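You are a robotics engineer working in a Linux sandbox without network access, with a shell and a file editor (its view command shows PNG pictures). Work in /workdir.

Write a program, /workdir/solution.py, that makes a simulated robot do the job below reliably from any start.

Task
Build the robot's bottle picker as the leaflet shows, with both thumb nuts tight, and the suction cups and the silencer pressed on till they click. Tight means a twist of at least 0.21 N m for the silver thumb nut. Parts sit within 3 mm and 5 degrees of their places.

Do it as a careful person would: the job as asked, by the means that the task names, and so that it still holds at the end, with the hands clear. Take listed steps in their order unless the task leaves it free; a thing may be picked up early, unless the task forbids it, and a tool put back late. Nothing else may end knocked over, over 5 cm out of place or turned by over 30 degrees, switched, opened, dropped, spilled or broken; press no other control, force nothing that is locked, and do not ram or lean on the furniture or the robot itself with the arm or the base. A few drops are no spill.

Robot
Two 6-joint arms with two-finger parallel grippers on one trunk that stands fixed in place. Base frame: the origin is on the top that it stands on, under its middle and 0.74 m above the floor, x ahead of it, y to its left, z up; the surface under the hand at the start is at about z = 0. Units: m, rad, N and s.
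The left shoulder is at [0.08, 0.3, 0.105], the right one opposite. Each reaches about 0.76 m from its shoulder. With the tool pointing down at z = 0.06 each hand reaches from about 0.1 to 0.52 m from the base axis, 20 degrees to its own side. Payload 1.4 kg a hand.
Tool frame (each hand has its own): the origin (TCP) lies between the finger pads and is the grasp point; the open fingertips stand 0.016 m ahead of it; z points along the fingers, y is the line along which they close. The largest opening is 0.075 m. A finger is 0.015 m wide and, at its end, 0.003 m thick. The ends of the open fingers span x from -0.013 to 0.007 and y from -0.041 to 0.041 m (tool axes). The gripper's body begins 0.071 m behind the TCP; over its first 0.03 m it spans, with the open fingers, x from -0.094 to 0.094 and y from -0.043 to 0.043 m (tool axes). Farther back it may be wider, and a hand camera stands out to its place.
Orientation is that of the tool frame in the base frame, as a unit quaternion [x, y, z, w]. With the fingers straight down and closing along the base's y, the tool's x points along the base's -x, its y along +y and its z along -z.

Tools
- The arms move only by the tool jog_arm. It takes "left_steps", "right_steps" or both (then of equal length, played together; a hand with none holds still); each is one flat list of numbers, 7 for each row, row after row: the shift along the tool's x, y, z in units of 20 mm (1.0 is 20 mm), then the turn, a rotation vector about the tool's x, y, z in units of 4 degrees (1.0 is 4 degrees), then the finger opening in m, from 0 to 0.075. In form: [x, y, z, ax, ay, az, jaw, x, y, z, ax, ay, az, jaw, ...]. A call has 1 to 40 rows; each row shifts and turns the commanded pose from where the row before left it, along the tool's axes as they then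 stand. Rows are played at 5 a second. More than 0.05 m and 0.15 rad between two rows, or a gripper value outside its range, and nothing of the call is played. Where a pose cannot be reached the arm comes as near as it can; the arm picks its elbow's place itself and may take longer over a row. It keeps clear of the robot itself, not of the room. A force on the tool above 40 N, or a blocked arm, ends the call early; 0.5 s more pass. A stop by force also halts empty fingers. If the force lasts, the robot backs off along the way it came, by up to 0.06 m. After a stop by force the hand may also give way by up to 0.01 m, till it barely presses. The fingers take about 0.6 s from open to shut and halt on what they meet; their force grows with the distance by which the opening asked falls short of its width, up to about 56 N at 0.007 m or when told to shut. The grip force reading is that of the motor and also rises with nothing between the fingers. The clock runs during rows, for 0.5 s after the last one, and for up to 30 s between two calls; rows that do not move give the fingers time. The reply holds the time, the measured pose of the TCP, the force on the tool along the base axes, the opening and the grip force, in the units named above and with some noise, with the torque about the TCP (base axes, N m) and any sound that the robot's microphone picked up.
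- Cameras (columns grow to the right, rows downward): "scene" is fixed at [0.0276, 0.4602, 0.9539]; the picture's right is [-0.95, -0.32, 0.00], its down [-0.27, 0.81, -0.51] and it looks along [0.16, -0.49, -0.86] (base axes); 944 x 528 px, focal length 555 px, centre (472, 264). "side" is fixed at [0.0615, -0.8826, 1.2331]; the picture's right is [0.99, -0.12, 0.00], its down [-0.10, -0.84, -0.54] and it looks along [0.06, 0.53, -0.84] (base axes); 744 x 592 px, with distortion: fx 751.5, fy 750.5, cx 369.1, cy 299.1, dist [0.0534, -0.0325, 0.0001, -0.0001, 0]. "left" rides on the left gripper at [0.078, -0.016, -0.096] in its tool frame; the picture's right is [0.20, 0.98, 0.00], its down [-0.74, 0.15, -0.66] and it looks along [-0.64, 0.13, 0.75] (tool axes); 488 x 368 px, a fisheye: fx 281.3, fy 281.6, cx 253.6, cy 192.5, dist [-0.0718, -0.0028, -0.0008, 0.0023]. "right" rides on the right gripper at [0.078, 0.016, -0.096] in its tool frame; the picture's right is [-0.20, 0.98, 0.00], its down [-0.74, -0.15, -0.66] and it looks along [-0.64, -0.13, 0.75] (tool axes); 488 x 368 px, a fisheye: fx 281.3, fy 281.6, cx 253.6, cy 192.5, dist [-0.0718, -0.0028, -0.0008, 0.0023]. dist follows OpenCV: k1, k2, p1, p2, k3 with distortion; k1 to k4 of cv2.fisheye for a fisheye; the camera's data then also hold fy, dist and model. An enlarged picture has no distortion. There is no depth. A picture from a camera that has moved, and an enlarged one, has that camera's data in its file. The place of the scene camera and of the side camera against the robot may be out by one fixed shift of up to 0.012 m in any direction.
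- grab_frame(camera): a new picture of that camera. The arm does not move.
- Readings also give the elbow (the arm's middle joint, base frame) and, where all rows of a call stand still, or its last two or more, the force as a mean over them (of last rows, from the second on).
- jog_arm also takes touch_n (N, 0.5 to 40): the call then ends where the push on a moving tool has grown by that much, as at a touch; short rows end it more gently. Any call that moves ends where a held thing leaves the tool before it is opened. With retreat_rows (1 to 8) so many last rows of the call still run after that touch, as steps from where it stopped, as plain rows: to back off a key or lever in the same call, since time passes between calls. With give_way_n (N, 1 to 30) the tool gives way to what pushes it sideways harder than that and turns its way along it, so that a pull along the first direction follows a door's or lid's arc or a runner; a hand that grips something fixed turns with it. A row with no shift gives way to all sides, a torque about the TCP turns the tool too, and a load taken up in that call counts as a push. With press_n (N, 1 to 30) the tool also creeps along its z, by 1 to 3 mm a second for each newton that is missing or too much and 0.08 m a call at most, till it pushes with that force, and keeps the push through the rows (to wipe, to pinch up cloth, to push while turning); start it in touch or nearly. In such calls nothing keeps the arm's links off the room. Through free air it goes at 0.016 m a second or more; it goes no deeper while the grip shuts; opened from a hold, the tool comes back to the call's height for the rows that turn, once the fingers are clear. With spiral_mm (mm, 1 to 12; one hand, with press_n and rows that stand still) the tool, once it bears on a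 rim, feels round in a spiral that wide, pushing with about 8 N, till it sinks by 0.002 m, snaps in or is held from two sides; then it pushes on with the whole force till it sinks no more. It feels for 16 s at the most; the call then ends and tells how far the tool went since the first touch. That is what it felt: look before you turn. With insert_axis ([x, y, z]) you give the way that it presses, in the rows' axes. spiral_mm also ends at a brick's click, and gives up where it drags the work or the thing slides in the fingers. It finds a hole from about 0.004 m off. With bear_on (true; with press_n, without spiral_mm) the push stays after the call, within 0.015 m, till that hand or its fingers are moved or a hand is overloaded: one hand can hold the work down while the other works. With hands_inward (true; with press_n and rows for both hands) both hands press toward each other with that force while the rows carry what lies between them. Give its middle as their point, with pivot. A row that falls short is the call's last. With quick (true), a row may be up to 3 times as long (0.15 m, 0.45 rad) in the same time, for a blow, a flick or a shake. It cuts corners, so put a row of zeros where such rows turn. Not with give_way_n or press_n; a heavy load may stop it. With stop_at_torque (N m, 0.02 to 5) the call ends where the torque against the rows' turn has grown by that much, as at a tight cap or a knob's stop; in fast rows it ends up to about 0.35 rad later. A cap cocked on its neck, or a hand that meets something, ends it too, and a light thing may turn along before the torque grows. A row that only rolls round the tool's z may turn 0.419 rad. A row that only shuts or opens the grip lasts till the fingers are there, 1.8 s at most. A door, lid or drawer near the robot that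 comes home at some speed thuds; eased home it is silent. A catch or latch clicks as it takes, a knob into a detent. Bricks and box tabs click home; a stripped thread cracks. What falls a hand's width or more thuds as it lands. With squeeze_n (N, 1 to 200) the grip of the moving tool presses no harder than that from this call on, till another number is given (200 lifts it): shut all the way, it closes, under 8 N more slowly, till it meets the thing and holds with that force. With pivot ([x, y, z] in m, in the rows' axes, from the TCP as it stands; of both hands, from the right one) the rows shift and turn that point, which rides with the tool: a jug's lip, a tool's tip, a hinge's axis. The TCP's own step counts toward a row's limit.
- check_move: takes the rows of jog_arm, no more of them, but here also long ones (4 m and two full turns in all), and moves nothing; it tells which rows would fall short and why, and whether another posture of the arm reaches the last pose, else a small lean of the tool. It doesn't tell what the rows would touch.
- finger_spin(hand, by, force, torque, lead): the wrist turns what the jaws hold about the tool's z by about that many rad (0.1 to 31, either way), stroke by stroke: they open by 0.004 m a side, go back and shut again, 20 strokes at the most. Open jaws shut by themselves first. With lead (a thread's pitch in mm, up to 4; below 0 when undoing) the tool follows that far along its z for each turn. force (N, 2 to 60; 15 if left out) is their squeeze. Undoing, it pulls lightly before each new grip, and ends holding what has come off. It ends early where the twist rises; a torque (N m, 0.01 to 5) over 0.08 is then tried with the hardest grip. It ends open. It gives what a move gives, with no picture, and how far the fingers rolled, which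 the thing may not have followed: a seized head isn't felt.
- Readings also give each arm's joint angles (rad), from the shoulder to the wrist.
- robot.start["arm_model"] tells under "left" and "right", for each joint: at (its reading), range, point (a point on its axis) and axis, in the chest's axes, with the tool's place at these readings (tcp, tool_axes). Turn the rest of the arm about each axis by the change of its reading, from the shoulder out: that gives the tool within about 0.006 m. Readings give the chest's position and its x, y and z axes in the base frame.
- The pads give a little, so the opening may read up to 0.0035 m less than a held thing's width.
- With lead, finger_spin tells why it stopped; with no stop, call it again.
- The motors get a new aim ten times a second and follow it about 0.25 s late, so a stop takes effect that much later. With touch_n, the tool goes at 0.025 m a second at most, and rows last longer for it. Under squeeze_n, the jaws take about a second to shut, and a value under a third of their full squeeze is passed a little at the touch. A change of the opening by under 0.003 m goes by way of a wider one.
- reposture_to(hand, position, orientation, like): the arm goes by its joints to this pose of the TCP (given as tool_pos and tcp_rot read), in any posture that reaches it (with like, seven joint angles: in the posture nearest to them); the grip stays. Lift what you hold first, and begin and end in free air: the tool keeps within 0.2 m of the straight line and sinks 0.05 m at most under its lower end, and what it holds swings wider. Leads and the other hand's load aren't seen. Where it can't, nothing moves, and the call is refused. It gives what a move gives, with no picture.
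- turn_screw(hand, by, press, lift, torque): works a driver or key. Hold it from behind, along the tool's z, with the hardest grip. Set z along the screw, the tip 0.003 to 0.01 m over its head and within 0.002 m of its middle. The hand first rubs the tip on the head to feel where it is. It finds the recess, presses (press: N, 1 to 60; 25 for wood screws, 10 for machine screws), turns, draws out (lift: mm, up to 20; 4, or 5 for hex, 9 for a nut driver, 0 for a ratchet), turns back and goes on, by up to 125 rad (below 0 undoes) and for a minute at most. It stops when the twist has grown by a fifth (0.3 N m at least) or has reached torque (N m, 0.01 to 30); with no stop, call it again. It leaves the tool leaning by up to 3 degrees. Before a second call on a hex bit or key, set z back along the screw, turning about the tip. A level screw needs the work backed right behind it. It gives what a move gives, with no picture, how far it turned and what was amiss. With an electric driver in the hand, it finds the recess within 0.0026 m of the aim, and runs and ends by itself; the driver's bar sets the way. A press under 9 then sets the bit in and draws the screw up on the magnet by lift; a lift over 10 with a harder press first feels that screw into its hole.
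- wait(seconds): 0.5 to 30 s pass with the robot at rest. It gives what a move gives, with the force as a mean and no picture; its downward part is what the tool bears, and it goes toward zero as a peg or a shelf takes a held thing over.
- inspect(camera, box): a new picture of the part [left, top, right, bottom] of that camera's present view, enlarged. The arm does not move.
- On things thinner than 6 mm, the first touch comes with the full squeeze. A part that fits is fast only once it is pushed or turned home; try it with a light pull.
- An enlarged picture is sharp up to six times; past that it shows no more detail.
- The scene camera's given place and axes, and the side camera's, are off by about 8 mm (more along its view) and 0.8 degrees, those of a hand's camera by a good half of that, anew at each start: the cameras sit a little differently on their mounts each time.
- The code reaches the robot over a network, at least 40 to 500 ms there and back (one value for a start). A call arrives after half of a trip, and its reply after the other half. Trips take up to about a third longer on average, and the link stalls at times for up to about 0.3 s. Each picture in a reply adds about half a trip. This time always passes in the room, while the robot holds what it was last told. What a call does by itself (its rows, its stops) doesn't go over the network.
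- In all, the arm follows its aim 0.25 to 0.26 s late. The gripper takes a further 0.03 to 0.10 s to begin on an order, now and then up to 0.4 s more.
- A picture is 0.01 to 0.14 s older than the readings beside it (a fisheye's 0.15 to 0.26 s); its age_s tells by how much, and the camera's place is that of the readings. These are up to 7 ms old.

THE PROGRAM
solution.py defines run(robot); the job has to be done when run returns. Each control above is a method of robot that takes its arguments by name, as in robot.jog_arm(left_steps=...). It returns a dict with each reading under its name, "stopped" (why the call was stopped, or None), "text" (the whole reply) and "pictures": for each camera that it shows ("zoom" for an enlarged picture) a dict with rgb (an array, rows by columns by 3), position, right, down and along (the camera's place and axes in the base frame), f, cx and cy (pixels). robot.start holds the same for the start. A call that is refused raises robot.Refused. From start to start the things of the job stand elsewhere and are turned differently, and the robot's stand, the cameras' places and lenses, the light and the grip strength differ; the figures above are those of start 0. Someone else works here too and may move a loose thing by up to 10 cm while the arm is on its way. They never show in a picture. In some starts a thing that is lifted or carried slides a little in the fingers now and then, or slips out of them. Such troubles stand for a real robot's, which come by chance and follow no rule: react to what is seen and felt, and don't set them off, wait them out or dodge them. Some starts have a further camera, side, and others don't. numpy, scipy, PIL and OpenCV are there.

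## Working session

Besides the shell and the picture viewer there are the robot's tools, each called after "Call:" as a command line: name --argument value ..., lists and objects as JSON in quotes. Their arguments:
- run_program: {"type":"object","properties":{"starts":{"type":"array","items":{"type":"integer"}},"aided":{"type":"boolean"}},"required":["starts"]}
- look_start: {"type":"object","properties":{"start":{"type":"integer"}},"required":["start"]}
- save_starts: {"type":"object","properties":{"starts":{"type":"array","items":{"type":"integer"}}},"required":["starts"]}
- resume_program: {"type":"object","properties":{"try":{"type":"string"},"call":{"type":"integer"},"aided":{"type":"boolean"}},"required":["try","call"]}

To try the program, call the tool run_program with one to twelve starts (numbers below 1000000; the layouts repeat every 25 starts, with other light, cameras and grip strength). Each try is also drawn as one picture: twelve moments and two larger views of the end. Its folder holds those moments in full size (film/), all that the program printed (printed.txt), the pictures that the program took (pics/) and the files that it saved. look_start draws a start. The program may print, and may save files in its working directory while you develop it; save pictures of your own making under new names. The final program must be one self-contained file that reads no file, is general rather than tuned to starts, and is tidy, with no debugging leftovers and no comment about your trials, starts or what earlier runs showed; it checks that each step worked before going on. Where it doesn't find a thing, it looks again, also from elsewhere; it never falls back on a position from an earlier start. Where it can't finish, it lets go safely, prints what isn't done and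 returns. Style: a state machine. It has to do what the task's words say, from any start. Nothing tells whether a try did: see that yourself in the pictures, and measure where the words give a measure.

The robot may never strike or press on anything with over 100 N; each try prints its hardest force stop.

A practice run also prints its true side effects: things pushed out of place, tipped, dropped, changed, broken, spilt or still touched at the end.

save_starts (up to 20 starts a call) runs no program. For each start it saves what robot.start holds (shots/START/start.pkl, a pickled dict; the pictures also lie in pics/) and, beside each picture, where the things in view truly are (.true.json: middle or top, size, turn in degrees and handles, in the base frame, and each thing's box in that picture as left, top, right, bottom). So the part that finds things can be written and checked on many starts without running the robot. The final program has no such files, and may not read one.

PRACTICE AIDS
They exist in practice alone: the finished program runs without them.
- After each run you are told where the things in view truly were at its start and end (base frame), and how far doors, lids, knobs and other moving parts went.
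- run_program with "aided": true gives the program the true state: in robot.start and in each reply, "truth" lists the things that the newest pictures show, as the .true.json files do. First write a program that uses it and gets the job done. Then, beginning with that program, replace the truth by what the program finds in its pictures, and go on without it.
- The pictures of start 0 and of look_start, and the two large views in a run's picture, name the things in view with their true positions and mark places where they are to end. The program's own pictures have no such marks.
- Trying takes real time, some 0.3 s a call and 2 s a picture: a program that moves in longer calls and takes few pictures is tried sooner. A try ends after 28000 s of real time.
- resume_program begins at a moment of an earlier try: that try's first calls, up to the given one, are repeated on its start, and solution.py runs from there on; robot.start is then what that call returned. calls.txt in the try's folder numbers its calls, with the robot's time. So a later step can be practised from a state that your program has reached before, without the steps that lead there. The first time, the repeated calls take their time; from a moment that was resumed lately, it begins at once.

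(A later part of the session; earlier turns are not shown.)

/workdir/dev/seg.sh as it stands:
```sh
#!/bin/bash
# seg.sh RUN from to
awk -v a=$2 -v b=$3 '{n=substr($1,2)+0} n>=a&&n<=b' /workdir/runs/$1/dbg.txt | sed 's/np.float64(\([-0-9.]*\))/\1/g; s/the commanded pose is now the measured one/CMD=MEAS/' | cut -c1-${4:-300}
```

```bash
cd /workdir; dev/seg.sh 022_start17 140 200 150 | grep -v ">>" | head -70; echo; dev/seg.sh 022_start17 203 216 150 | grep -v ">>"; echo;  dev/seg.sh 022_start17 245 256 150 | grep -v ">>"; echo; dev/seg.sh 022_start17 290 350 150 | grep -v ">>"
```

```text
[140] settle [-0.85 -0.2  -1.12] 1.09
[141] settle [-0.09  0.65 -0.39] 0.75
[142] settle [ 1.16 -1.16  1.78] 2.08
[142] STATE seat left 262.7
[143] feel [-1.17 -0.45 -0.56] [ 1.  -1.   0.9]
[145] STATE check left 269.0
[146] sight left 149 0.83 [ 5.34 -5.25 -6.78  0.69  1.73  0.07]
[146] check cup stem at y = -75 mm 0.89 [-2.77 -5.79  0.   -0.03  0.08  0.21]
[146] STATE choose left 269.0
[149] grasp left 7.23 [-191.47  242.89   25.92] [-0.49 -0.2   0.92 -0.36 -0.05 -0.87]
[149] STATE fetch left 269.0
[151] track cup stem 0.94 [-0.01  0.54 -0.  ] [ 0.14 -2.76  2.73]
[151] identify [-191.47  242.89   25.92] ('cup stem', 0.94, array([-191.34,  240.12,   28.62]), 0)
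[153] feel [ 1.16 -0.46  2.06] [ 0.8 -0.2 -0.7]
[154] settle [-0.54  0.62 -0.71] 0.9
[155] shut 12.5 [ 0.7 -0.4 -0.5]
[155] STATE choose left 291.7
[155] STATE align left 291.7
[157] sight left 198 0.86 [-3.92  4.2  -2.31 -1.05 -0.96 -0.07]
[157] hold cup stem [0.3  0.25] 0.5 [ 45.78 -51.18  14.73  -1.14   5.79  -2.5 ]
[157] STATE choose left 299.2
[157] STATE align left 299.2
[159] sight left 236 0.86 [-2.18  2.55 -2.66 -0.65 -0.92 -0.96]
[159] hold cup stem [0.44 0.42] 0.49 [   8.7  -110.58    3.78   -5.5     0.26    2.59]
[159] STATE choose left 302.8
[159] STATE align left 302.8
[161] sight left 182 0.86 [-1.03  2.26 -1.96 -0.3  -1.16 -0.44]
[161] hold cup stem [0.5  0.47] 0.52 [ -14.31 -183.65   -8.59   -5.53    0.66    1.59]
[161] STATE choose left 306.2
[161] STATE align left 306.2
[163] sight left 179 0.84 [-0.66  0.44  0.14 -0.93 -2.04  0.41]
[163] hold cup stem [0.49 0.48] 0.53 [ 25.9  314.81  13.28   7.98  -1.09  -5.1 ]
[163] STATE choose left 315.5
[163] STATE align left 315.5
[165] sight left 235 0.83 [-1.27  4.15 -1.93 -0.63 -0.72  0.05]
[165] hold cup stem [0.48 0.43] 0.52 [ -10.55 -135.05   -3.65   -5.34    0.59    1.83]
[165] STATE choose left 324.8
[165] STATE align left 324.8
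[167] sight left 177 0.88 [-1.96  1.61 -0.57 -0.32 -0.77 -0.18]
[167] hold cup stem [0.52 0.53] 0.53 [37.24 26.18 16.67  0.72 -0.76 -0.99]
[168] settle [ 0.16 -1.2   0.85] 1.77
[169] settle [-0.35 -0.05 -0.73] 0.68
[170] settle [-0.63 -0.29 -1.35] 1.01
[171] settle [ 0.75 -0.22  0.08] 0.93
[171] STATE seat left 335.8
[172] feel [ 0.46 -0.23  9.65] [-1.3  0.8 -0.4]
[173] feel [ 0.77 -0.76  9.49] [0.  0.9 0.5]
[175] settle [ 0.04  0.64 -1.61] 1.05
[176] settle [ 0.02 -0.05  0.49] 0.25
[177] feel [-1.89  1.12 10.42] [-0.6  0.4  0.3]
[178] feel [-1.49  0.81  9.71] [-0.1  0.1 -1. ]
[180] settle [ 0.19 -0.06  1.21] 0.66
[181] settle [-1.    0.46 -0.74] 1.46
[182] settle [-0.49  0.48 -2.27] 1.43
[183] feel [-0.05 -0.68 10.87] [-2.  1.  0.]
[184] feel [-0.01 -0.43  9.25] [-1.3  1.2  0.5]
[185] feel [-0.21 -0.14 10.24] [-1.5  0.7 -0.6]
[187] settle [ 1.18 -0.11  0.54] 1.52
[188] settle [-1.37  1.77 -3.1 ] 2.95
[189] settle [0.68 0.24 3.01] 1.76
[190] feel [-0.9  -0.27  9.8 ] [-1.   0.8 -0.4]
[191] feel [-0.8  -1.08  9.58] [0.  1.2 0.2]
[193] settle [0.42 0.77 0.75] 1.03
[194] settle [-0.75 -0.1   0.44] 0.85
[195] settle [ 0.23 -0.81 -0.93] 1.03
[196] feel [-1.38 -0.19  9.69] [-1.   1.2  0.2]
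[197] feel [-0.48 -0.95  9.46] [-1.1  1.6 -0.9]
[199] settle [-0.34  0.79 -1.77] 1.54
[200] settle [ 0.33  0.67 -0.39] 0.85

[203] feel [-0.67 -0.9  10.12] [-1.3  0.5 -0.9]
[203] TROUBLE the cup stem at y = -125 mm does not go down
[203] STATE recover left 384.3
[206] STATE choose left 387.9
[206] STATE align left 387.9
[208] sight left 205 0.89 [ 1.23 -0.6  -1.56 -0.24 -1.4   0.84]
[208] hold cup stem [0.63 0.62] 0.63 [ 1.03  2.66 -2.09 -0.52 -0.02  0.14]
[209] settle [-0.56 -1.51  2.05] 1.96
[210] settle [ 1.02  1.25 -1.5 ] 1.91
[211] settle [ 0.9  -1.5   1.19] 2.11
[212] settle [-0.04  0.47 -0.58] 0.71
[212] STATE seat left 402.7
[213] feel [1.12 2.53 8.88] [ 0.3  0.3 -0.3]
[214] feel [1.11 2.04 8.89] [-0.8  1.7 -0.6]
[216] settle [0.1  0.24 1.07] 0.62

[245] STATE choose left 452.3
[245] STATE align left 452.3
[247] sight left 35 0.83 [ 0.46 -2.72  5.37  0.68 -0.15 -0.58]
[247] hold cup stem [0.53 0.51] 0.55 [  36.77 -203.78   20.66   -3.83   -0.74   -1.17]
[247] STATE choose left 460.8
[247] STATE align left 460.8
[249] sight left 202 0.85 [ 0.76  3.87 -5.8  -0.12 -1.6   0.19]
[249] hold cup stem [0.55 0.51] 0.59 [-14.68 308.65  -6.99   1.12   1.03   4.72]
[249] STATE choose left 469.9
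[249] STATE align left 469.9
[251] sight left 76 0.87 [-2.78 -1.62 -0.35  0.39 -1.19  0.3 ]
[251] hold cup stem [0.59 0.58] 0.59 [ 1.85  0.13 14.12  2.79 -0.79 -4.05]
[252] settle [-0.41  0.03  1.71] 0.99
[253] settle [ 0.88 -0.76 -0.51] 1.34
[254] settle [-0.51  0.76 -2.52] 1.66
[255] settle [-0.32  0.17  0.13] 0.39
[255] STATE seat left 486.2
[256] feel [-1.4  -0.83  9.03] [-0.2  1.1 -0.9]

[290] STATE choose left 538.1
[290] STATE lay_down left 538.1
[292] feel [-1.66  0.62 -2.89] [0.  0.2 0.1]
[294] STATE choose left 548.7
[294] grasp right 0.78 [-221.83    0.28   24.84] [ 1.42  0.51 -0.05 -0.46  0.03  0.17]
[294] STATE fetch left 548.7
[297] track cup stem 0.41 [0.65 0.71 0.1 ] [-2.01 -1.19  2.94]
[297] identify [-221.83    0.28   24.84] ('cup stem', 0.77, array([-222.65,   -3.96,   26.97]), 0)
[299] feel [-0.04  0.86  1.98] [ 0.1 -0.5  1.3]
[300] settle [-0.51 -0.03 -0.91] 0.68
[301] shut 12.7 [ 1.4  0.7 -0.8]
[301] STATE choose right 569.3
[301] STATE align right 569.3
[303] sight right 242 0.81 [ 5.98  1.79  0.51 -2.15  0.69  0.7 ]
[303] hold cup stem [0.7  0.67] 0.7 [-0.2   1.39  0.   -0.61 -0.05 -0.89]
[304] settle [-0.32 -0.29  1.74] 1.0
[305] settle [-0.82  0.22  0.34] 0.88
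[306] settle [-0.82  0.32  0.24] 0.9
[307] settle [ 1.28 -0.08 -1.26] 1.47
[307] STATE seat right 580.5
[308] feel [ 0.62 -1.16 -1.14] [-0.3  0.   2.2]
[310] STATE check right 586.6
[311] sight right 172 0.82 [ 2.94  2.98 -0.22 -1.04  0.47  0.34]
[311] check cup stem at y = -125 mm 0.86 [-0.13 -4.02 -0.   -0.02 -0.33  0.07]
[311] STATE choose right 586.6
[311] grasp left 1.91 [-105.    0.   16.] [-1.07  0.3   0.29 -0.65 -0.03 -0.58]
[311] STATE fetch right 586.6
[314] sight left 400 0.79 [ 2.34  0.64  2.07 -1.01  0.64  0.27]
[314] track keeper plate 0.91 [-0.05  0.8  -0.03] [-0.11 -0.68 -0.78]
[316] feel [-0.18  0.19  0.33] [-0.3  0.3  0.5]
[317] shut 39.6 [-1.2  2.4  1.3]
[317] STATE choose left 605.5
[317] STATE align left 605.5
[319] sight left 64 0.96 [ 0.61  2.26  1.63  0.33 -0.19 -0.35]
[319] hold keeper plate [0.88 0.84] 0.88 [ 0.55 -3.28  2.16 -0.78 -0.1  -0.24]
[320] settle [ 0.68 -0.56  0.66] 1.12
[321] settle [-0.35  0.01 -1.63] 1.32
[322] settle [ 1.22 -0.58 -0.71] 1.9
[323] settle [-0.62  0.42 -1.42] 1.88
[323] STATE seat left 615.6
[324] feel [-0.6   0.6  -0.85] [ 1.7 -0.3  2.5]
[326] STATE check left 622.8
[327] sight left 372 0.81 [ 0.79 -0.75 -0.39  0.06  0.2   0.41]
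[327] check keeper plate at y = 0 mm 0.8 [-5.25  1.06 -0.43 -0.66  0.16 -0.86]
[327] STATE choose left 622.8
[327] grasp right 1.26 [  74.34 -182.08    7.02] [ 0.42  0.68 -0.23 -0.44  0.02 -0.14]
[327] STATE fetch left 622.8
[330] track thumb nut 0.8 [0.05 0.35 0.  ] [ 0.38 -0.82  0.36]
[330] identify [  74.34 -182.08    7.02] ('thumb nut', 0.79, array([  74.66, -182.89,    7.44]), 0)
[332] feel [-0.63  0.49  0.81] [-0.9  0.4  0. ]
[333] shut 27.0 [-2.1 -1.2  0.1]
[333] STATE choose right 642.0
[333] STATE align right 642.0
[335] sight right 225 0.78 [ 1.32  0.12  2.1  -0.55 -0.63 -0.26]
[335] hold thumb nut [0.66 0.63] 0.66 [ 0.99  2.76  0.54 -0.13  0.02 -0.49]
[336] settle [-0.77 -0.18 -1.48] 1.19
[337] settle [-0.21 -0.8  -0.06] 0.86
[338] settle [-0.22  0.31  0.54] 0.52
[338] STATE seat right 653.4
[339] feel [0.16 0.01 6.45] [ 0.3  0.  -0.5]
[339] STATE screw right 655.0
[340] stroke [ 0.97 -0.3  24.58] [ 2.6 -0.3  2.9] [-0.23  0.49  0.04]
[343] settle [ 0.18 -0.77  0.94] 1.04
[345] stroke [ 1.05 -0.99 19.73] [4.  1.2 5.3] [-0.33  0.69  0.02]
[349] stroke [ 0.94  0.62 19.5 ] [1.3 0.  2.8] [-0.08 -0.04  0.04]
```

```bash
cd /workdir; cat src/b_shapes.py | sed -n 1,225p
```

```text
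# ------------------------------------------------------------------------- shapes of parts and fixture
# An edge table has one row per sample: point (3), tangent (3), colour (3). The colour weights give a
# channel that is higher to the left of the tangent; zeros mean that any change of colour counts.

ANY = np.zeros(3)
LIGHT = np.ones(3) / 3
DARK = -LIGHT
YELLOW = np.array([0.6, 0.4, -1.0])


def ring_edge(centre, radius, count, colour=ANY):
    a = np.arange(count) * 2 * np.pi / count
    points = (np.array(centre) + radius * np.c_[np.cos(a), np.sin(a), 0 * a]) * MM
    return np.c_[points, -np.sin(a), np.cos(a), 0 * a, np.tile(colour, (count, 1))]


def line_edge(a, b, count, colour=ANY):
    a, b = np.array(a) * MM, np.array(b) * MM
    t = (np.arange(count)[:, None] + 1) / (count + 1)
    return np.c_[a + t * (b - a), np.tile(np.r_[unit(b - a), colour], (count, 1))]


def border_edge(xs, ys, z, colour, spacing=9):
    corners = np.array([(xs[0], ys[0], z), (xs[1], ys[0], z), (xs[1], ys[1], z), (xs[0], ys[1], z)], float)
    return np.vstack([line_edge(a, b, int(norm(b - a) / spacing), colour)
                      for a, b in zip(corners, np.roll(corners, -1, 0))])


def far_side(border, eye):
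    """The part of a top face's border that stands against the background."""
    return border[(np.cross(border[:, 3:6], UP) * unit(eye - border[:, :3])).sum(1) < -0.02]


def place_edges(T, edges):
    return np.c_[apply(T, edges[:, :3]), edges[:, 3:6] @ T[:3, :3].T, edges[:, 6:]]


class Grip(namedtuple("Grip", "width z ahead slack yaw", defaults=(16 * MM, 0.0))):
    """Where the pads meet a part: its width and height there, and how far that lies ahead of the TCP.

    The fingers come down wider by `slack`, and turned by `yaw` from closing across the part's axis.
    """

    @property
    def opening(self):
        return self.width + self.slack


class Lathe:
    """A turned part. Its frame has the origin in its foot and z along its axis; tables are (r, z) in mm.

    It is taken by `grip` when it stands and by `low_grip` when it lies at one of its `tilts`.
    A picture has to match its edges by `least_match` to show it.
    """

    def __init__(self, name, outer, rings, hull, grip, low_grip, tilts, least_match, bore=(), rings_from_below=None):
        self.name, self.tilts, self.least_match = name, np.array(tilts) * DEG, least_match
        self.outer, self.bore = np.array(outer) * MM, np.reshape(bore, (-1, 2)) * MM
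        self.radius, self.height = self.outer.max(0)
        self.grip, self.low_grip = Grip(*np.array(grip) * MM), Grip(*np.array(low_grip) * MM)
        self.end_grip = Grip(self.height, self.height / 2, 8 * MM, yaw=np.pi / 2)
        self.rings, self.rings_from_below = (np.vstack([ring_edge((0, 0, z), r, int(14 + 2.5 * r)) for r, z in table])
                                             for table in (rings, rings_from_below or rings))
        self.solids = [rod(UP * low * MM, UP * high * MM, r * MM) for r, low, high in hull]
        self.points = np.vstack([solid.corners[::2] for solid in self.solids])
        self.flanks = np.array([(*(a + t * (b - a)), (b[0] - a[0]) / (b[1] - a[1]))
                                for a, b in zip(self.outer, self.outer[1:]) if b[1] - a[1] > 2.5 * MM
                                for t in np.linspace(0, 1, int(norm(b - a) / (2 * MM)) + 2)[1:-1]])

    def resting(self, rotation):
        """The height of its middle when it lies on the table, turned by a rotation."""
        r, z = self.outer.T
        return (r * np.hypot(*rotation[:2, 2]) - (z - self.height / 2) * rotation[2, 2]).max()

    def edges(self, eye):
        """Rims and silhouette as seen from a point given in the part's frame."""
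        r, z, slope = self.flanks.T
        cosine = (r + slope * (eye[2] - z)) / (np.hypot(eye[0], eye[1]) + 1e-9)
        r, z, slope, cosine = (v[abs(cosine) < 0.9] for v in (r, z, slope, cosine))
        tables = [self.rings if eye[2] > 0 else self.rings_from_below]
        for side in (-1, 1):
            a = np.arctan2(eye[1], eye[0]) + side * np.arccos(cosine)
            out = np.c_[np.cos(a), np.sin(a)]
            tables.append(np.c_[out * r[:, None], z, unit(np.c_[out * slope[:, None], 1 + 0 * z]),
                                np.zeros((len(z), 3))])
        edges = np.vstack(tables)
        if self is STEM:  # its many rims would outweigh its flanks where they are seen edge-on
            edges = edges[abs((edges[:, 3:6] * unit(eye - edges[:, :3])).sum(1)) < 0.8]
        steps = np.linspace(0.6, 7.2, 30)[:, None] ** 2 * MM
        ray = edges[:, None, :3] + unit(eye - edges[:, None, :3]) * steps
        r, z = np.hypot(ray[..., 0], ray[..., 1]), ray[..., 2]
        inside = r < np.interp(z, self.outer[:, 1], self.outer[:, 0], left=0, right=0) - 0.1 * MM
        if len(self.bore):
            hollow = r < np.interp(z, self.bore[:, 1], self.bore[:, 0]) + 0.1 * MM
            within = (z > 0) & (z < self.height)
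            inside = np.where(hollow[:, :1], ~hollow & within, inside)
        return edges[~inside.any(1)]


STEM = Lathe("cup stem",
             [(5.4, 0), (6, 1), (6, 13), (11, 13), (11, 17), (7, 17), (7, 44.2), (6.2, 45.2), (4, 45.2),
              (4, 52.3), (2.8, 54.3)],
             rings=[(5.4, 0), (6, 5), (6, 7), (11, 13), (11, 17), (7, 17), (6.2, 45.2), (4, 45.2),
                    (2.8, 54.3), (1.75, 54.3)],
             hull=[(6, 0, 13), (11, 13, 17), (7, 17, 45), (4, 45, 54.3)],
             grip=(14, 31, 6), low_grip=(22, 15, 7), tilts=(98, 68), least_match=0.48)
SILENCER = Lathe("silencer",
                 [(4.2, 0), (5, 1), (5, 11), (9.3, 11), (9.3, 17.2), (8.9, 17.2), (8.9, 48), (7.25, 50.8)],
                 rings=[(4.2, 0), (9.3, 11.2), (8.9, 17.3), (7.25, 50.8)],
                 hull=[(5, 0, 11), (9.3, 11, 50.8)],
                 grip=(18, 30, 6), low_grip=(18, 19, 8), tilts=(90, 180), least_match=0.62)
NUT = Lathe("thumb nut", [(8, 0), (8, 5.6), (13.9, 5.6), (13.9, 15.4), (13.2, 16)],
            rings=[(8, 0), (5.15, 0), (13.8, 5.7), (13.2, 16), (5.15, 16)],
            rings_from_below=[(8, 0), (5.15, 0), (8, 5.6), (13.2, 5.6), (13.8, 15.9)],
            hull=[(8, 0, 5.6), (14, 5.6, 16)],
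            grip=(28, 11, 8), low_grip=(28, 9, 10), tilts=(42, 90, 180), least_match=0.6)
CUP = Lathe("suction cup", [(11, 0), (11, 10.3), (19.1, 15.1), (13.5, 19.4), (21.15, 26.7)],
            rings=[(11, 0), (4.4, 0), (19.1, 15.1), (21.15, 26.7), (10.55, 19.1), (4.4, 11.5)],
            hull=[(11, 0, 12), (21, 12, 26.7)],
            grip=(40, 19, 5), low_grip=(40, 17, 8), tilts=(62, 84, 180), least_match=0.68,
            bore=[(4.4, 0), (4.4, 11.5), (15.5, 15.1), (10.55, 19.1), (21.15, 26.7)])
SMALL_PARTS = {STEM: 6, NUT: 2, SILENCER: 1, CUP: 6}

HOLES = (-125, -75, -25, 25, 75, 125)
STUDS = (-175, 175)
PORT = 60
BAR_TOP = 45


class Plate:
    """The keeper plate. Its frame has the origin in the middle of its underside and y along it."""
    name, grip, height, least_match = "keeper plate", Grip(40 * MM, 4 * MM, 9.5 * MM), 8 * MM, 0.5
    solids = [box((-19.7, 19.7), (-192.7, 192.7), (0, 7.7))]
    points = lattice((-20, 20), (-193, 193), (0, 8), 14)
    holes = np.vstack([ring_edge((0, y, 8), 7.7, 20, DARK) for y in HOLES]
                      + [ring_edge((0, y, 8), 4.6, 12, DARK) for y in STUDS])
    border = border_edge((-20, 20), (-193, 193), 8, LIGHT)

    def edges(self, eye):
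        return np.vstack([self.holes, far_side(self.border, eye)])


class Card:
    """The leaflet on its stand. Its frame has the origin in the middle of its lower edge and y along it."""
    name, height = "leaflet", 0.0
    corners = np.array([(0, -210, 3), (149, -210, 265), (149, 210, 265), (0, 210, 3)])
    solids = [Solid(np.array([(x, y, z) for x, z in ((-3, 0), (149, 268), (192, 0)) for y in (-212, 212)]) * MM)]
    border = np.vstack([line_edge(a, b, 40, LIGHT) for a, b in zip(corners, np.roll(corners, -1, 0))])

    def edges(self, eye):
        return self.border


KEEPER, LEAFLET = Plate(), Card()
KEEPER_REST = shift(-105 * MM, 0, 12 * MM)
LEAFLET_REST = shift(165 * MM, 0, 0)

FIXTURE_RINGS = np.vstack(
    [ring_edge((0, y, BAR_TOP), 6.05, 20, DARK) for y in HOLES]
    + [ring_edge((PORT, 0, BAR_TOP), 12, 24, YELLOW), ring_edge((PORT, 0, BAR_TOP), 6.1, 12, -YELLOW)]
    + [ring_edge((x, y, 18), 6.3, 12, DARK) for x in (-35, 15) for y in (270, 320, 370)])
FIXTURE_BORDERS = np.vstack([
    border_edge((-26, 26), (-194.7, 194.7), BAR_TOP, DARK), border_edge((26, 81.8), (-29.8, 29.8), BAR_TOP, DARK),
    border_edge((-54.8, 54.8), (-74.7, 74.7), 7.5, YELLOW), border_edge((-55, 35), (250, 390), 18, LIGHT),
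    border_edge((-133, -97), (312, 348), 15, LIGHT)])
FIXTURE_BORDERS = FIXTURE_BORDERS[box((24, 28), (-32, 32), (40, 50)).distance(FIXTURE_BORDERS[:, :3]) > 0]
FIXTURE_DECKS = [box((-25.7, 25.7), (-194.4, 194.4), (18, 44.7)), box((0, 81.5), (-29.5, 29.5), (18, 44.7)),
                 box((-54.5, 54.5), (-74.4, 74.4), (0, 7.2)), box((-54.7, 34.7), (250.3, 389.7), (0, 17.7)),
                 box((-132.7, -97.3), (312.3, 347.7), (0, 14.7))]
FIXTURE_SOLIDS = (
    FIXTURE_DECKS
    + [rod(UP * 7 * MM, UP * 18 * MM, 41 * MM), box((-22, 2), (230, 410), (0, 4)), box((-127, -103), (292, 368), (0, 4))]
    + [box((-135, -75), (y - 6, y + 6), (0, 11.7)) for y in (-149, 149)]
    + [rod((0, y * MM, 45 * MM), (0, y * MM, top * MM), r * MM) for y in STUDS for r, top in ((9.5, 49), (4, 66))])
TABLE = box((-400, 395), (-700, 700), (-20, 0))


def fixture_edges(eye):
    return np.vstack([FIXTURE_RINGS, far_side(FIXTURE_BORDERS, eye)])


# The gripper, in the tool frame. A finger's y counts from its pad; rows are (z, back x, front x, thickness).
FINGER = [(14, -5.5, 5.44, 2.82), (-13.5, -26, 5.69, 7.62), (-51, -62, 6.03, 23.17), (-71, -92, 6, 25)]
FINGER_SOLIDS = {side: [Solid(np.array([(x, side * y, z + 1) for z, back, front, thick in pair
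                                        for x in (back - 1, front + 1) for y in (0.3, thick + 1)]) * MM)
                        for pair in zip(FINGER, FINGER[1:])] for side in (-1, 1)}
PALM = box((-92, 8), (-50, 50), (-95, -62))
BODY = [((-97, 10), (-48, 48), (-104, -69)), ((20, 100), (-36, 36), (-125, -76)), ((-85, 0), (-40, 40), (-200, -104))]
BODY_SOLIDS = [box(*spans) for spans in BODY]
BODY_POINTS = np.vstack([lattice(*spans, 20) for spans in BODY])


def gripper_solids(opening):
    return [PALM] + [s.at(shift(y=side * opening / 2)) for side in (-1, 1) for s in FINGER_SOLIDS[side]]


FIST = Solid(np.vstack([solid.corners for solid in gripper_solids(0.03)]) + 0.006 * UP)


def finger_points():
    z, back, front, thick = np.transpose(FINGER[::-1])
    return np.array([(x, y, level) for level in (16, 11, 6, 0, -7, -14, -22, -31, -41, -51, -61, -71)
                     for x in np.linspace(np.interp(level, z, back), 6, 3 + (16 - level) // 11)
                     for y in (0, np.interp(level, z, thick))]) * MM


FINGER_POINTS = finger_points()


def fingers_points(opening):
    finger = FINGER_POINTS + (0, opening / 2, 0)
    return np.vstack([finger, finger * (1, -1, 1)])


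def gripper_points(opening):
    return np.vstack([fingers_points(opening), BODY_POINTS])


def finger_edges(opening):
    """The outline of both fingers as the hand's own camera sees it."""
    tip, knee, root = (np.array([front, thick + opening / 2 / MM, z]) for z, _, front, thick in FINGER[:3])
    mirror = np.array([1, -1, 1])
    spans = [(tip - (0, 1.7, 0), tip, 3), (tip, knee, 14), (knee, (knee + root) / 2, 12)]
    return np.vstack([line_edge(b, a, n, DARK) for a, b, n in spans]
                     + [line_edge(a * mirror, b * mirror, n, DARK) for a, b, n in spans])
```

```bash
cd /workdir/dev; ls ../runs/022_start17/pics | sed -n 1,200p | awk -F_ '$1>=145 && $1<=255' | tr '\n' ' '; cat show.py | head -40
```

```text
147_zoom.json 147_zoom.png 152_zoom.json 152_zoom.png 158_zoom.json 158_zoom.png 160_zoom.json 160_zoom.png 167_zoom.json 167_zoom.png 176_zoom.json 176_zoom.png 182_zoom.json 182_zoom.png 189_zoom.json 189_zoom.png 191_zoom.json 191_zoom.png 194_zoom.json 194_zoom.png 196_zoom.json 196_zoom.png 199_zoom.json 199_zoom.png 201_zoom.json 201_zoom.png 245_zoom.json 245_zoom.png """show.py run cols scale calls...: pictures of those calls with the fits drawn in"""
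from off import *
def show(run,calls,k=1):
    K=load(run,'keep.pkl') if os.path.exists(f'/workdir/runs/{run}/keep.pkl') else [];L=load(run);fs=files(run)
    idx=[n for n,name,*_ in L if name in('grab_frame','inspect')];S={s.name:s for s in(STEM,CUP,NUT,SILENCER,KEEPER)};ims=[]
    for c in calls:
        c=max(n for n in idx if n<=c);v=view(fs[idx.index(c)]);items=[]
        for n,tag,kw in K:
            if n==c and tag=="part" and kw["shape"]:
                v.T=kw['T'];items.append((place_edges(kw['P'],seen_edges(S[kw['shape']],kw['P'],v.eye,[])),(0,255,0)))
            if n==c and tag=='view' and 'edges' in kw:
                v.T=kw['T'];items.append((kw['edges'],(255,0,255)))
        ims.append(draw(v,items,k))
    return ims
if __name__=='__main__':
    ims=[];lab=[]
    for a in sys.argv[3:]:
        if '_' in a: run=a
        else: ims+=show(run,[int(a)]);lab.append(run+' '+a)
    sheet(ims,'/workdir/pics/m1.png',int(sys.argv[1]),lab,float(sys.argv[2]))
```

```bash
cd /workdir; cat src/e_world.py
```

```text
# ----------------------------------------------------------------------------------- the table's state

class Part:
    """A loose, held or fitted part and where it is believed to be."""

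    def __init__(self, shape, T):
        self.shape, self.state, self.tries = shape, "loose", 0
        self.put(T)

    def put(self, T):
        self.T, self.solids = T, [solid.at(T) for solid in self.shape.solids]
        self.middle = apply(T, UP * self.shape.height / 2)
        self.upright, self.top = T[2, 2] > UPRIGHT, max(solid.high[2] for solid in self.solids)
        self.floor = self.middle[2] - self.shape.resting(T) if self.shape in SMALL_PARTS else 0.0


class Site:
    """Where a part belongs, in mm. It first meets its mate `entry` above that, and is `caught` by it lower down."""

    def __init__(self, shape, x, y, z, entry, caught):
        self.shape, self.T, self.entry, self.caught = shape, shift(x * MM, y * MM, z * MM), entry * MM, caught * MM
        self.name, self.fast, self.part = f"{shape.name} at y = {y} mm", False, None

    def holds(self, P, up_to):
        """Whether a part at pose P is in this site, no higher than `up_to` above its seat."""
        x, y, z = (P - self.T)[:3, 3]
        return np.hypot(x, y) < 3 * MM and -4 * MM < z < up_to and angle_between(P[:3, 2], UP) < 5 * DEG


class World:
    """Everything that stands on the table, and the leaflet's steps."""

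    def __init__(self):
        self.leaflet = Part(LEAFLET, LEAFLET_REST)
        self.keeper = Part(KEEPER, KEEPER_REST)
        self.parts, self.fixed, self.plates = [self.keeper, self.leaflet], FIXTURE_SOLIDS, []
        self.sites = ([Site(STEM, 0, y, 32, 13, 3.5) for y in HOLES] + [Site(KEEPER, 0, 0, 49, 37.3, 3.5)]
                      + [Site(NUT, 0, y, 57, 8.5, 8.5) for y in STUDS] + [Site(SILENCER, PORT, 0, 34.3, 10.7, 7)]
                      + [Site(CUP, 0, y, 77.3, 9, 5.5) for y in HOLES])

    def add_robot(self, left_foot, right_foot):
        """Enters the feet of the arms and the mast that stands between them."""
        feet = levelled(left_foot), levelled(right_foot)
        base = blend(*feet, 0.5) @ shift(x=-0.06)
        mast = [rod((0, 0, 0), (0, 0, 0.09), 0.054), rod((0, 0, 0.05), (-0.16, 0, 0.55), 0.035)]
        self.plates = [box((-38, 38), (-102, 102), (0, 5)).at(foot) for foot in feet]
        self.fixed = (FIXTURE_SOLIDS + self.plates + [solid.at(base) for solid in mast]
                      + [rod((0, 0, 0), (0, 0, 0.09), 0.048).at(foot) for foot in feet])

    def open_sites(self):
        """The sites of the leaflet's present step that are still empty."""
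        sites = [site for site in self.sites if not site.part]
        return [site for site in sites if site.shape is sites[0].shape]

    def reopen(self, site):
        """Has the parts in a site and in its neighbours of the same kind seated once more."""
        for other in self.sites:
            if other.part and other.shape is site.shape and norm((other.T - site.T)[:3, 3]) < 0.06:
                other.part.state, other.part = "loose", None

    def loose(self, shapes):
        return [part for part in self.parts if part.shape in shapes and part.state == "loose"]

    def missing(self):
        return [shape for shape, count in SMALL_PARTS.items() if sum(p.shape is shape for p in self.parts) < count]

    def enter(self, part):
        """Notes a small part that was seen; it takes the place of whatever was believed to be there."""
        for old in self.loose(SMALL_PARTS):
            if norm((old.middle - part.middle)[:2]) < 0.021:
                self.parts.remove(old)
        self.parts.append(part)

    @staticmethod
    def supposing(part, place, question):
        """The answer to a question if a part stood at another place."""
        T = part.T
        part.put(place)
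        answer = question()
        part.put(T)
        return answer

    def solids(self, but=None):
        return self.fixed + [solid for part in self.parts if part is not but and part.state != "held"
                             for solid in part.solids]

    def decks(self):
        """The solids on whose top a part may have come to rest."""
        return [TABLE] + FIXTURE_DECKS + self.plates + self.keeper.solids

    def landmarks(self, eye, screens=()):
        """Visible edges of what stands in a known place."""
        edges = fixture_edges(eye)
        tables = [edges[~hidden(edges[:, :3], eye, [*screens, *self.solids()])]]
        for part in self.parts:
            if part.state == "fitted" or part.T is KEEPER_REST:
                tables.append(place_edges(part.T, seen_edges(part.shape, part.T, eye, [*screens, *self.solids(part)])))
        return np.vstack(tables)


# ------------------------------------------------------------------------------------ moving and looking

HOLD_BIAS = 0.6 * MM  # a tall part in the fingers looks this much farther from the camera than it is


def ease(hand, T, margin=0.04, tool_points=None):
    """T, leaning away from the shoulder and rolled back as little as it takes to be within reach.

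    With tool points, it is also shifted till they stay clear of the robot's body.
    """
    out, away = ((T - arm.model.foot)[:3, 3] * (1, 1, 0) for arm in (hand, hand.other))
    lean = rot_exp(unit(np.cross(out, UP)) * 2 * DEG)
    for _ in range(40):
        if tool_points is not None and hand.elbow_room(T, tool_points) < SAFE_ROOM:
            T = shift(*unit(min(out, away, key=norm)) * 0.004) @ T
        elif hand.model.margin(T) > margin:
            return T
        else:
            roll = hand.model.angles(T)[5]
            T = turned(T, lean) @ pose(rot_z(np.sign(roll) * (abs(roll) > 1.85) * 2 * DEG))
    return None


def straight_up(hand, T, height):
    """Poses that lead from T up to a height, as far as they are within reach."""
    path = [ease(hand, shift(z=z) @ T, 0.0) for z in np.linspace(0, max(height - T[2, 3], 0), 5)[1:]]
    return [P for P in path if P is not None]


def sweep(hand, A, B, height, tool_points):
    """Poses from A up to a height, round the shoulder and down to B, as three legs; None if out of reach."""
    centre = hand.model.foot[:3, 3] * (1, 1, 0)

    def polar(T):
        x, y, z = T[:3, 3] - centre
        bearing = np.arctan2(y, x)
        tilt = swing(UP, rot_z(-bearing) @ -T[:3, 2])
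        level = tilt.T @ rot_z(-bearing) @ T[:3, :3] @ FINGERS_DOWN
        return np.array([bearing, np.hypot(x, y), z, *rot_log(tilt)[:2], np.arctan2(level[1, 0], level[0, 0])])

    def cartesian(p):
        return pose(rot_z(p[0]) @ rot_exp([p[3], p[4], 0]) @ rot_z(p[5]) @ FINGERS_DOWN,
                    centre + rot_z(p[0]) @ (p[1], 0, p[2]))

    def leg(*corners):
        points = [corners[0]]
        for a, b in zip(corners, corners[1:]):
            d = b - a
            count = max(norm(d[:3] * (max(a[1], b[1]), 1, 1.5)) / 0.04, norm([d[3], d[4], d[0] + d[5]]) / 0.13)
            points += list(np.linspace(a, b, int(count + 1.999))[1:])
        return [ease(hand, cartesian(point), margin, tool_points) for point in points]

    margin = min(0.04, hand.model.margin(A), hand.model.margin(B)) - 0.005
    corners = np.repeat([polar(A), polar(B)], 3, 0)
    corners[1:5, 2] = np.maximum(corners[1:5, 2], height)
    if abs(corners[0, 5] - corners[5, 5]) > 0.5:
        corners[2:4, 1] = np.maximum(corners[2:4, 1], 0.18)
    legs = leg(*corners[:2]), leg(*corners[1:5]), leg(*corners[4:])
    return None if any(T is None for poses in legs for T in poses) else legs


def travel(world, hand, goal, jaw=None, rest=2):
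    """Moves a hand, with what it holds, over everything on the table to a pose."""
    solids, points = world.solids() + hand.other.body(), hand.points()
    wide = points if jaw is None else np.vstack([points, fingers_points(jaw)])
    hand.trim, T = np.eye(4), ease(hand, goal, 0.03, wide)

    def room(leg, tool_points, floor=0.0):
        skins = [hand.skin(P, tool_points) for P in leg + [blend(a, b, 0.5) for a, b in zip(leg, leg[1:])]]
        return min(min(clearance(skin, solids), skin[:, 2].min() - floor) for skin in skins)

    def give_up(reason):
        hand.failed_poses.append(goal)
        raise Trouble(f"the {hand.name} hand did not get through: {reason}")

    start, ways = hand.goal, []
    for height in np.arange(0.18 if hand.misgiving(goal) > 2 else 0.09, 0.32, 0.015):
        legs = T is not None and sweep(hand, start, T, height, wide)
        if legs:
            spare = min(room([start] + legs[0][1:], points) - min(room([start], points) - 3 * MM, 6 * MM),
                        (room(legs[1], wide, STEM.height) - 0.018) / 2.5,
                        room(legs[2], wide) - min(room([T], wide) - 3 * MM, 6 * MM))
            ways.append((spare, legs))
            if spare >= 0:
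                break
    spare, legs = max(ways, key=lambda way: way[0], default=(-1, None))
    if spare < -5 * MM:
        give_up("there is no free way")
    rise, onward = legs[0][1:], legs[1][1:] + legs[2][1:] or [T]
    if room([start], wide, STEM.height) < min(room([start], points), 0.01) and jaw is not None:
        stopped = hand.move(*rise) or hand.move(*onward, jaw=jaw, step=0.048, rest=rest)
    else:
        stopped = hand.move(*rise, *onward, jaw=jaw, step=0.048, rest=rest)
    if stopped or norm((hand.T - T)[:3, 3]) > 0.02:
        give_up(stopped or "it stayed short")
    hand.resync()


def park(world, hand):
    if not hand.parked:
        travel(world, hand, hand.parking, rest=0)


def sight(world, hand, point=None, span=None):
    """Takes a picture and, where it shows enough of the fixture, fixes the hand's place by that."""
    hand.trim, model = np.eye(4), hand.model
    view, screens = hand.look(point, span), hand.solids()
    if hand.held:
        screens += [solid.at(hand.T @ hand.hold) for solid in hand.held.shape.solids]
    guess, (turn, move) = view.T, model.doubt(hand.angles)
    fit = locate_camera(view, lambda eye: world.landmarks(eye, screens), turn + 0.003, move + MM)
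    dbg("sight", hand.name, fit.count, fit.support, untwist(inverse(guess) @ view.T) / MM)
    if fit.count > 45 and fit.support > 0.6:
        model.add_sighting(hand.angles, view.T, fit.information)
        model.solve()
        hand.trim = view.T @ inverse(hand.T @ model.mount)
    else:
        view.T = guess
    keep("view", T=view.T, edges=world.landmarks(view.eye, screens))
    return view


def calibrate(world, hand):
    """Teaches the arm model: first the camera against the fingers, then the arm against the fixture."""
    model = hand.model
    for jaw in (0.06, 0.02):
        hand.move(jaw=jaw, rest=4)
        view, outline = hand.look(apply(hand.T, (0, 0, -0.01)), 0.1), finger_edges(hand.opening)
        view.T = model.first_mount
        fit = locate_camera(view, lambda eye: outline, 0.007, 0.006)
        dbg("mount", fit.count, fit.support, untwist(inverse(model.first_mount) @ view.T) / MM)
        if fit.support > 0.6:
            model.add_mount(view.T, fit.information)
    model.solve()
    marks, posts = world.landmarks(UP)[:, :3], []
    for x, y, z, roll in itertools.product((-0.17, -0.1, -0.03), np.arange(-0.3, 0.41, 0.05), (0.12, 0.15), (-1, 0, 1)):
        T = tool_pose((x, y, z), np.arctan2(y - model.base[1, 3], x - model.base[0, 3]) + 1.1 * roll)
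        if (model.margin(T) > 0.03 and not hand.misgiving(T)
                and clearance(hand.skin(T, gripper_points(0.02)), world.solids()) > 0.025):
            hand.lens.T = T @ model.mount
            pixels = hand.lens.pixels(marks)
            posts.append(((hand.lens.inside(pixels, 25) & (pixels[:, 1] < hand.lens.centre[1])).sum(), T))
    posts = [T for count, T in sorted(posts, key=lambda post: -post[0]) if count > 0.4 * max(p[0] for p in posts)]
    angles, chosen = np.array([model.angles(T) for T in posts]) * (2, 1, 1, 1, 1, 0.5), [0]
    for _ in range(5):
        chosen.append(norm(angles[:, None] - angles[chosen]).min(1).argmax())
    for k in [0] + sorted(chosen[1:], key=lambda k: angles[k, 5]):
        travel(world, hand, ease(hand, posts[k], 0.04 if model.sightings else 0.2))
        sight(world, hand)
    dbg("model", model.x / MM)
    if len(model.sightings) < 3:
        raise Trouble(f"the {hand.name} camera does not find the fixture")


def lookouts(world, hand, places, offset):
    """Poses from which a hand can look over the table, each with the places that it sees from there."""
    solids = world.solids() + hand.other.body()
    for bearing, out, roll in itertools.product(np.arange(-80 + offset, 131, 20) * DEG * hand.side,
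                                                (0.2, 0.3, 0.38), (-1.4, 0, 1.4)):
        position = hand.model.foot[:3, 3] * (1, 1, 0) + rot_z(bearing) @ (out, 0, 0.16)
        T = ease(hand, tool_pose(position, bearing + roll))
        if T is not None and not hand.misgiving(T) and clearance(hand.skin(T, gripper_points(WIDE_OPEN)), solids) > 0.025:
            lens = hand.lens
            lens.T = T @ hand.model.mount
            seen = lens.inside(lens.pixels(places), 25) & (norm(places - lens.eye) < SIGHT_RANGE - 0.03)
            seen[seen] = ~hidden(places[seen], lens.eye, solids + [FIST.at(T)])
            yield hand, T, seen


def observe(world, hand, least, dismissed):
    """Enlarges whatever stands out in a hand's view, and enters the parts among it."""
    def promising(place):
        return sum(norm(place - other) < 0.02 for other in dismissed) < 2

    view, screens, tried = sight(world, hand), hand.solids() + hand.other.body(), []
    while world.missing():
        solids = world.solids() + screens
        point = next((p for p in spot(view, solids, world.decks(), world.landmarks(view.eye), least)
                      if all(norm(p - q) > 0.025 for q in tried) and promising(p)), None)
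        if point is None:
            break
        tried.append(point)
        find = identify(hand.look(point, 0.12), point, solids, point[2] - SPOT_HEIGHT, 0.028, world.missing())
        part = find.shape and Part(find.shape, find.T)
        if part and find.match > part.shape.least_match + 0.04 * (not part.upright) and promising(part.middle):
            world.enter(part)
        else:
            dismissed.append(point)


def measure_hold(hand, view):
    """Finds from the hand's own picture how the part sits in its fingers. Tells whether it was seen there."""
    shape, tool, screens = hand.held.shape, hand.T, hand.solids()

    def fitted(hold, turn, searches):
        T = tool @ hold
        for search in searches:
            T = locate_part(view, shape, T, (*turn, 0.003, 0.001, 0.003), screens, search, tool[:3, :3])[0]
        return match(view, shape, T, screens), T

    score, T = fitted(hand.hold, (0.004, 0.004, 0.02), [0.004])
    results = [(score + 0.03, T), fitted(hand.hold, (0.02, 0.1, 0.02), [0.004, 0])]
    if max(score for score, _ in results) < shape.least_match + 0.1:
        wobbly = shape in (CUP, NUT) or abs(hand.hold[2, 2]) < 0.7
        sideways = unit(np.cross(hand.hold[:3, 2], (0, 1, 0)))
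        askew = [rot_y(tilt * DEG) for tilt in (-20, -12, -5, 0, 5, 12, 20)]
        askew += [rot_exp(a * DEG * sideways) @ rot_y(b * DEG) for a in (-20, -10, 10, 20) for b in (-12, 0, 12) if wobbly]
        for slid, rotation in itertools.product((0, 0.007, 0.014), askew):
            score, T = fitted(shift(*slid * -tool[2, :3]) @ pose(rotation) @ hand.hold,
                              (0.1, 0.1, 0.1) if wobbly else (0.02, 0.1, 0.02), [0.008, 0])
            results.append((score - 0.03, T))
    score, T = max(results, key=lambda result: result[0])
    dbg("hold", shape.name, np.array([r[0] for r in results[:2]]), score, untwist(inverse(tool) @ T @ inverse(hand.hold)) / MM)
    keep("part", T=view.T, P=T, shape=shape.name, score=score, kind="hold")
    if score > 0.7 * shape.least_match:
        hand.hold = shift(x=HOLD_BIAS * (shape in (STEM, SILENCER, CUP))) @ inverse(tool) @ T
    return score > 0.7 * shape.least_match


def look_at(world, hand, part):
    """Brings a loose part up to date with what a hand sees in its place. Tells whether a part is there."""
    solids, shape = hand.solids() + world.solids(part), part.shape
    view = sight(world, hand) if shape is KEEPER else hand.look(part.middle, 0.11)
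    turn = (0.015, 0.015, 0.02) if part.upright else (0.05, 0.05, 0.1)
    T = locate_part(view, shape, part.T, (*turn, 0.01, 0.01, 0.0025), solids, 0.01)[0]
    score = match(view, shape, T, solids, 0.2)
    dbg("track", shape.name, score, untwist(T @ inverse(part.T))[:3] / DEG, (apply(T, UP * shape.height / 2) - part.middle) / MM)
    keep("part", T=view.T, P=T, shape=shape.name, score=score, kind="track")
    if shape is not KEEPER:
        find = identify(view, part.middle, solids, part.floor, 0.02, [shape])
        if find.shape and find.match > max(score, find.shape.least_match * (0.8 if find.shape is shape else 1)):
            _, score, shape, T = find
    if score < 0.6 * shape.least_match:
        return False
    part.shape = shape
    part.put(T)
    if shape is not KEEPER:
        world.enter(part)
    return True


def look_at_site(world, hand, site, part):
    """The pose in which a hand sees the part in or on its site, or None."""
    view = sight(world, hand) if site.shape is KEEPER else sight(world, hand, part.middle, 0.12)
    solids, results = hand.solids() + world.solids(part), []
    for rise in (0, 0.6 * site.entry):
        T = locate_part(view, site.shape, shift(z=rise) @ site.T, (0.02, 0.02, 0.002, MM, MM, 0.004), solids, 0.004)[0]
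        results.append((match(view, site.shape, T, solids) - 0.03 * (rise > 0), T))
    score, T = max(results, key=lambda result: result[0])
    dbg("check", site.name, score, untwist(inverse(site.T) @ T) / MM)
    keep("part", T=view.T, P=T, shape=site.shape.name, score=score, kind="check")
    return T if score > 0.8 * site.shape.least_match else None


def align_on(hand, shape, P, search):
    """Trims a hand's pose so that it sees the part, which the other hand holds, at P."""
    middle = UP * shape.height / 2
    view, screens = hand.look(apply(P, middle), 0.07 + 2 * search), hand.solids() + hand.other.solids()
    seen = locate_part(view, shape, P, (0.02, 0.02, 0.02, 0.008, 0.008, 0.008), screens, search)[0]
    offset = shift(*(apply(P, middle) - apply(seen, middle)))
    hand.trim, view.T = offset @ hand.trim, offset @ view.T
    score = match(view, shape, offset @ seen, hand.solids() + hand.other.solids())
    dbg("offer", offset[:3, 3] / MM, score)
    keep("part", T=view.T, P=offset @ seen, shape=shape.name, score=score, kind="offer")
    if score < 0.7 * shape.least_match:
        raise Trouble(f"the {hand.name} camera does not find the {shape.name} in the other hand")


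def drawn_in(hold, grip):
    """A part's pose in the tool frame after the pads have drawn it to their middle. If far askew, it stays so."""
    contact, axis = apply(hold, UP * grip.z), hold[:3, 2]
    return shift(y=-contact[1]) @ turned(hold, swing(axis, axis * (1, abs(axis[1]) > 0.2, 1)), contact)


def close_on(hand, part, P, grip):
    """Shuts a hand on a part at pose P."""
    hand.move(jaw=0, rest=3)
    dbg("shut", hand.opening / MM, hand.read("force"))
    if not -5 * MM < hand.opening - grip.width < 3 * MM:
        hand.move(jaw=grip.opening, rest=3)
        raise Trouble(f"the {hand.name} hand did not get the {part.shape.name}")
    hand.held, hand.hold, part.state = part, drawn_in(inverse(hand.T) @ P, grip), "held"
    hand.fumbles = 0


def pull_clear(world, hand):
    """Draws a part that was taken under an overhang out sideways, till its way up is free."""
    solids, points = world.solids(), hand.skin(hand.goal, hand.points())
    needed = min(clearance(points, solids) - MM, 0)
    for length, angle in itertools.product(np.arange(0, 0.045, 0.005), ALL_ROUND):
        aside = rot_z(angle)[0] * length
        way = np.vstack([np.linspace(0 * aside, aside, 4), np.linspace(aside, aside + 0.06 * UP, 10)])
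        if clearance(np.vstack(points + way[:, None]), solids) >= needed:
            if length:
                hand.move(shift(*aside + 2 * MM * unit(aside)) @ hand.goal, step=0.004, rest=1, touch_n=8)
            return
```

```bash
cd /workdir/dev; python3 show.py 3 0.7 022_start17 151 157 163 167 208 251
```

```text
(no output)
```

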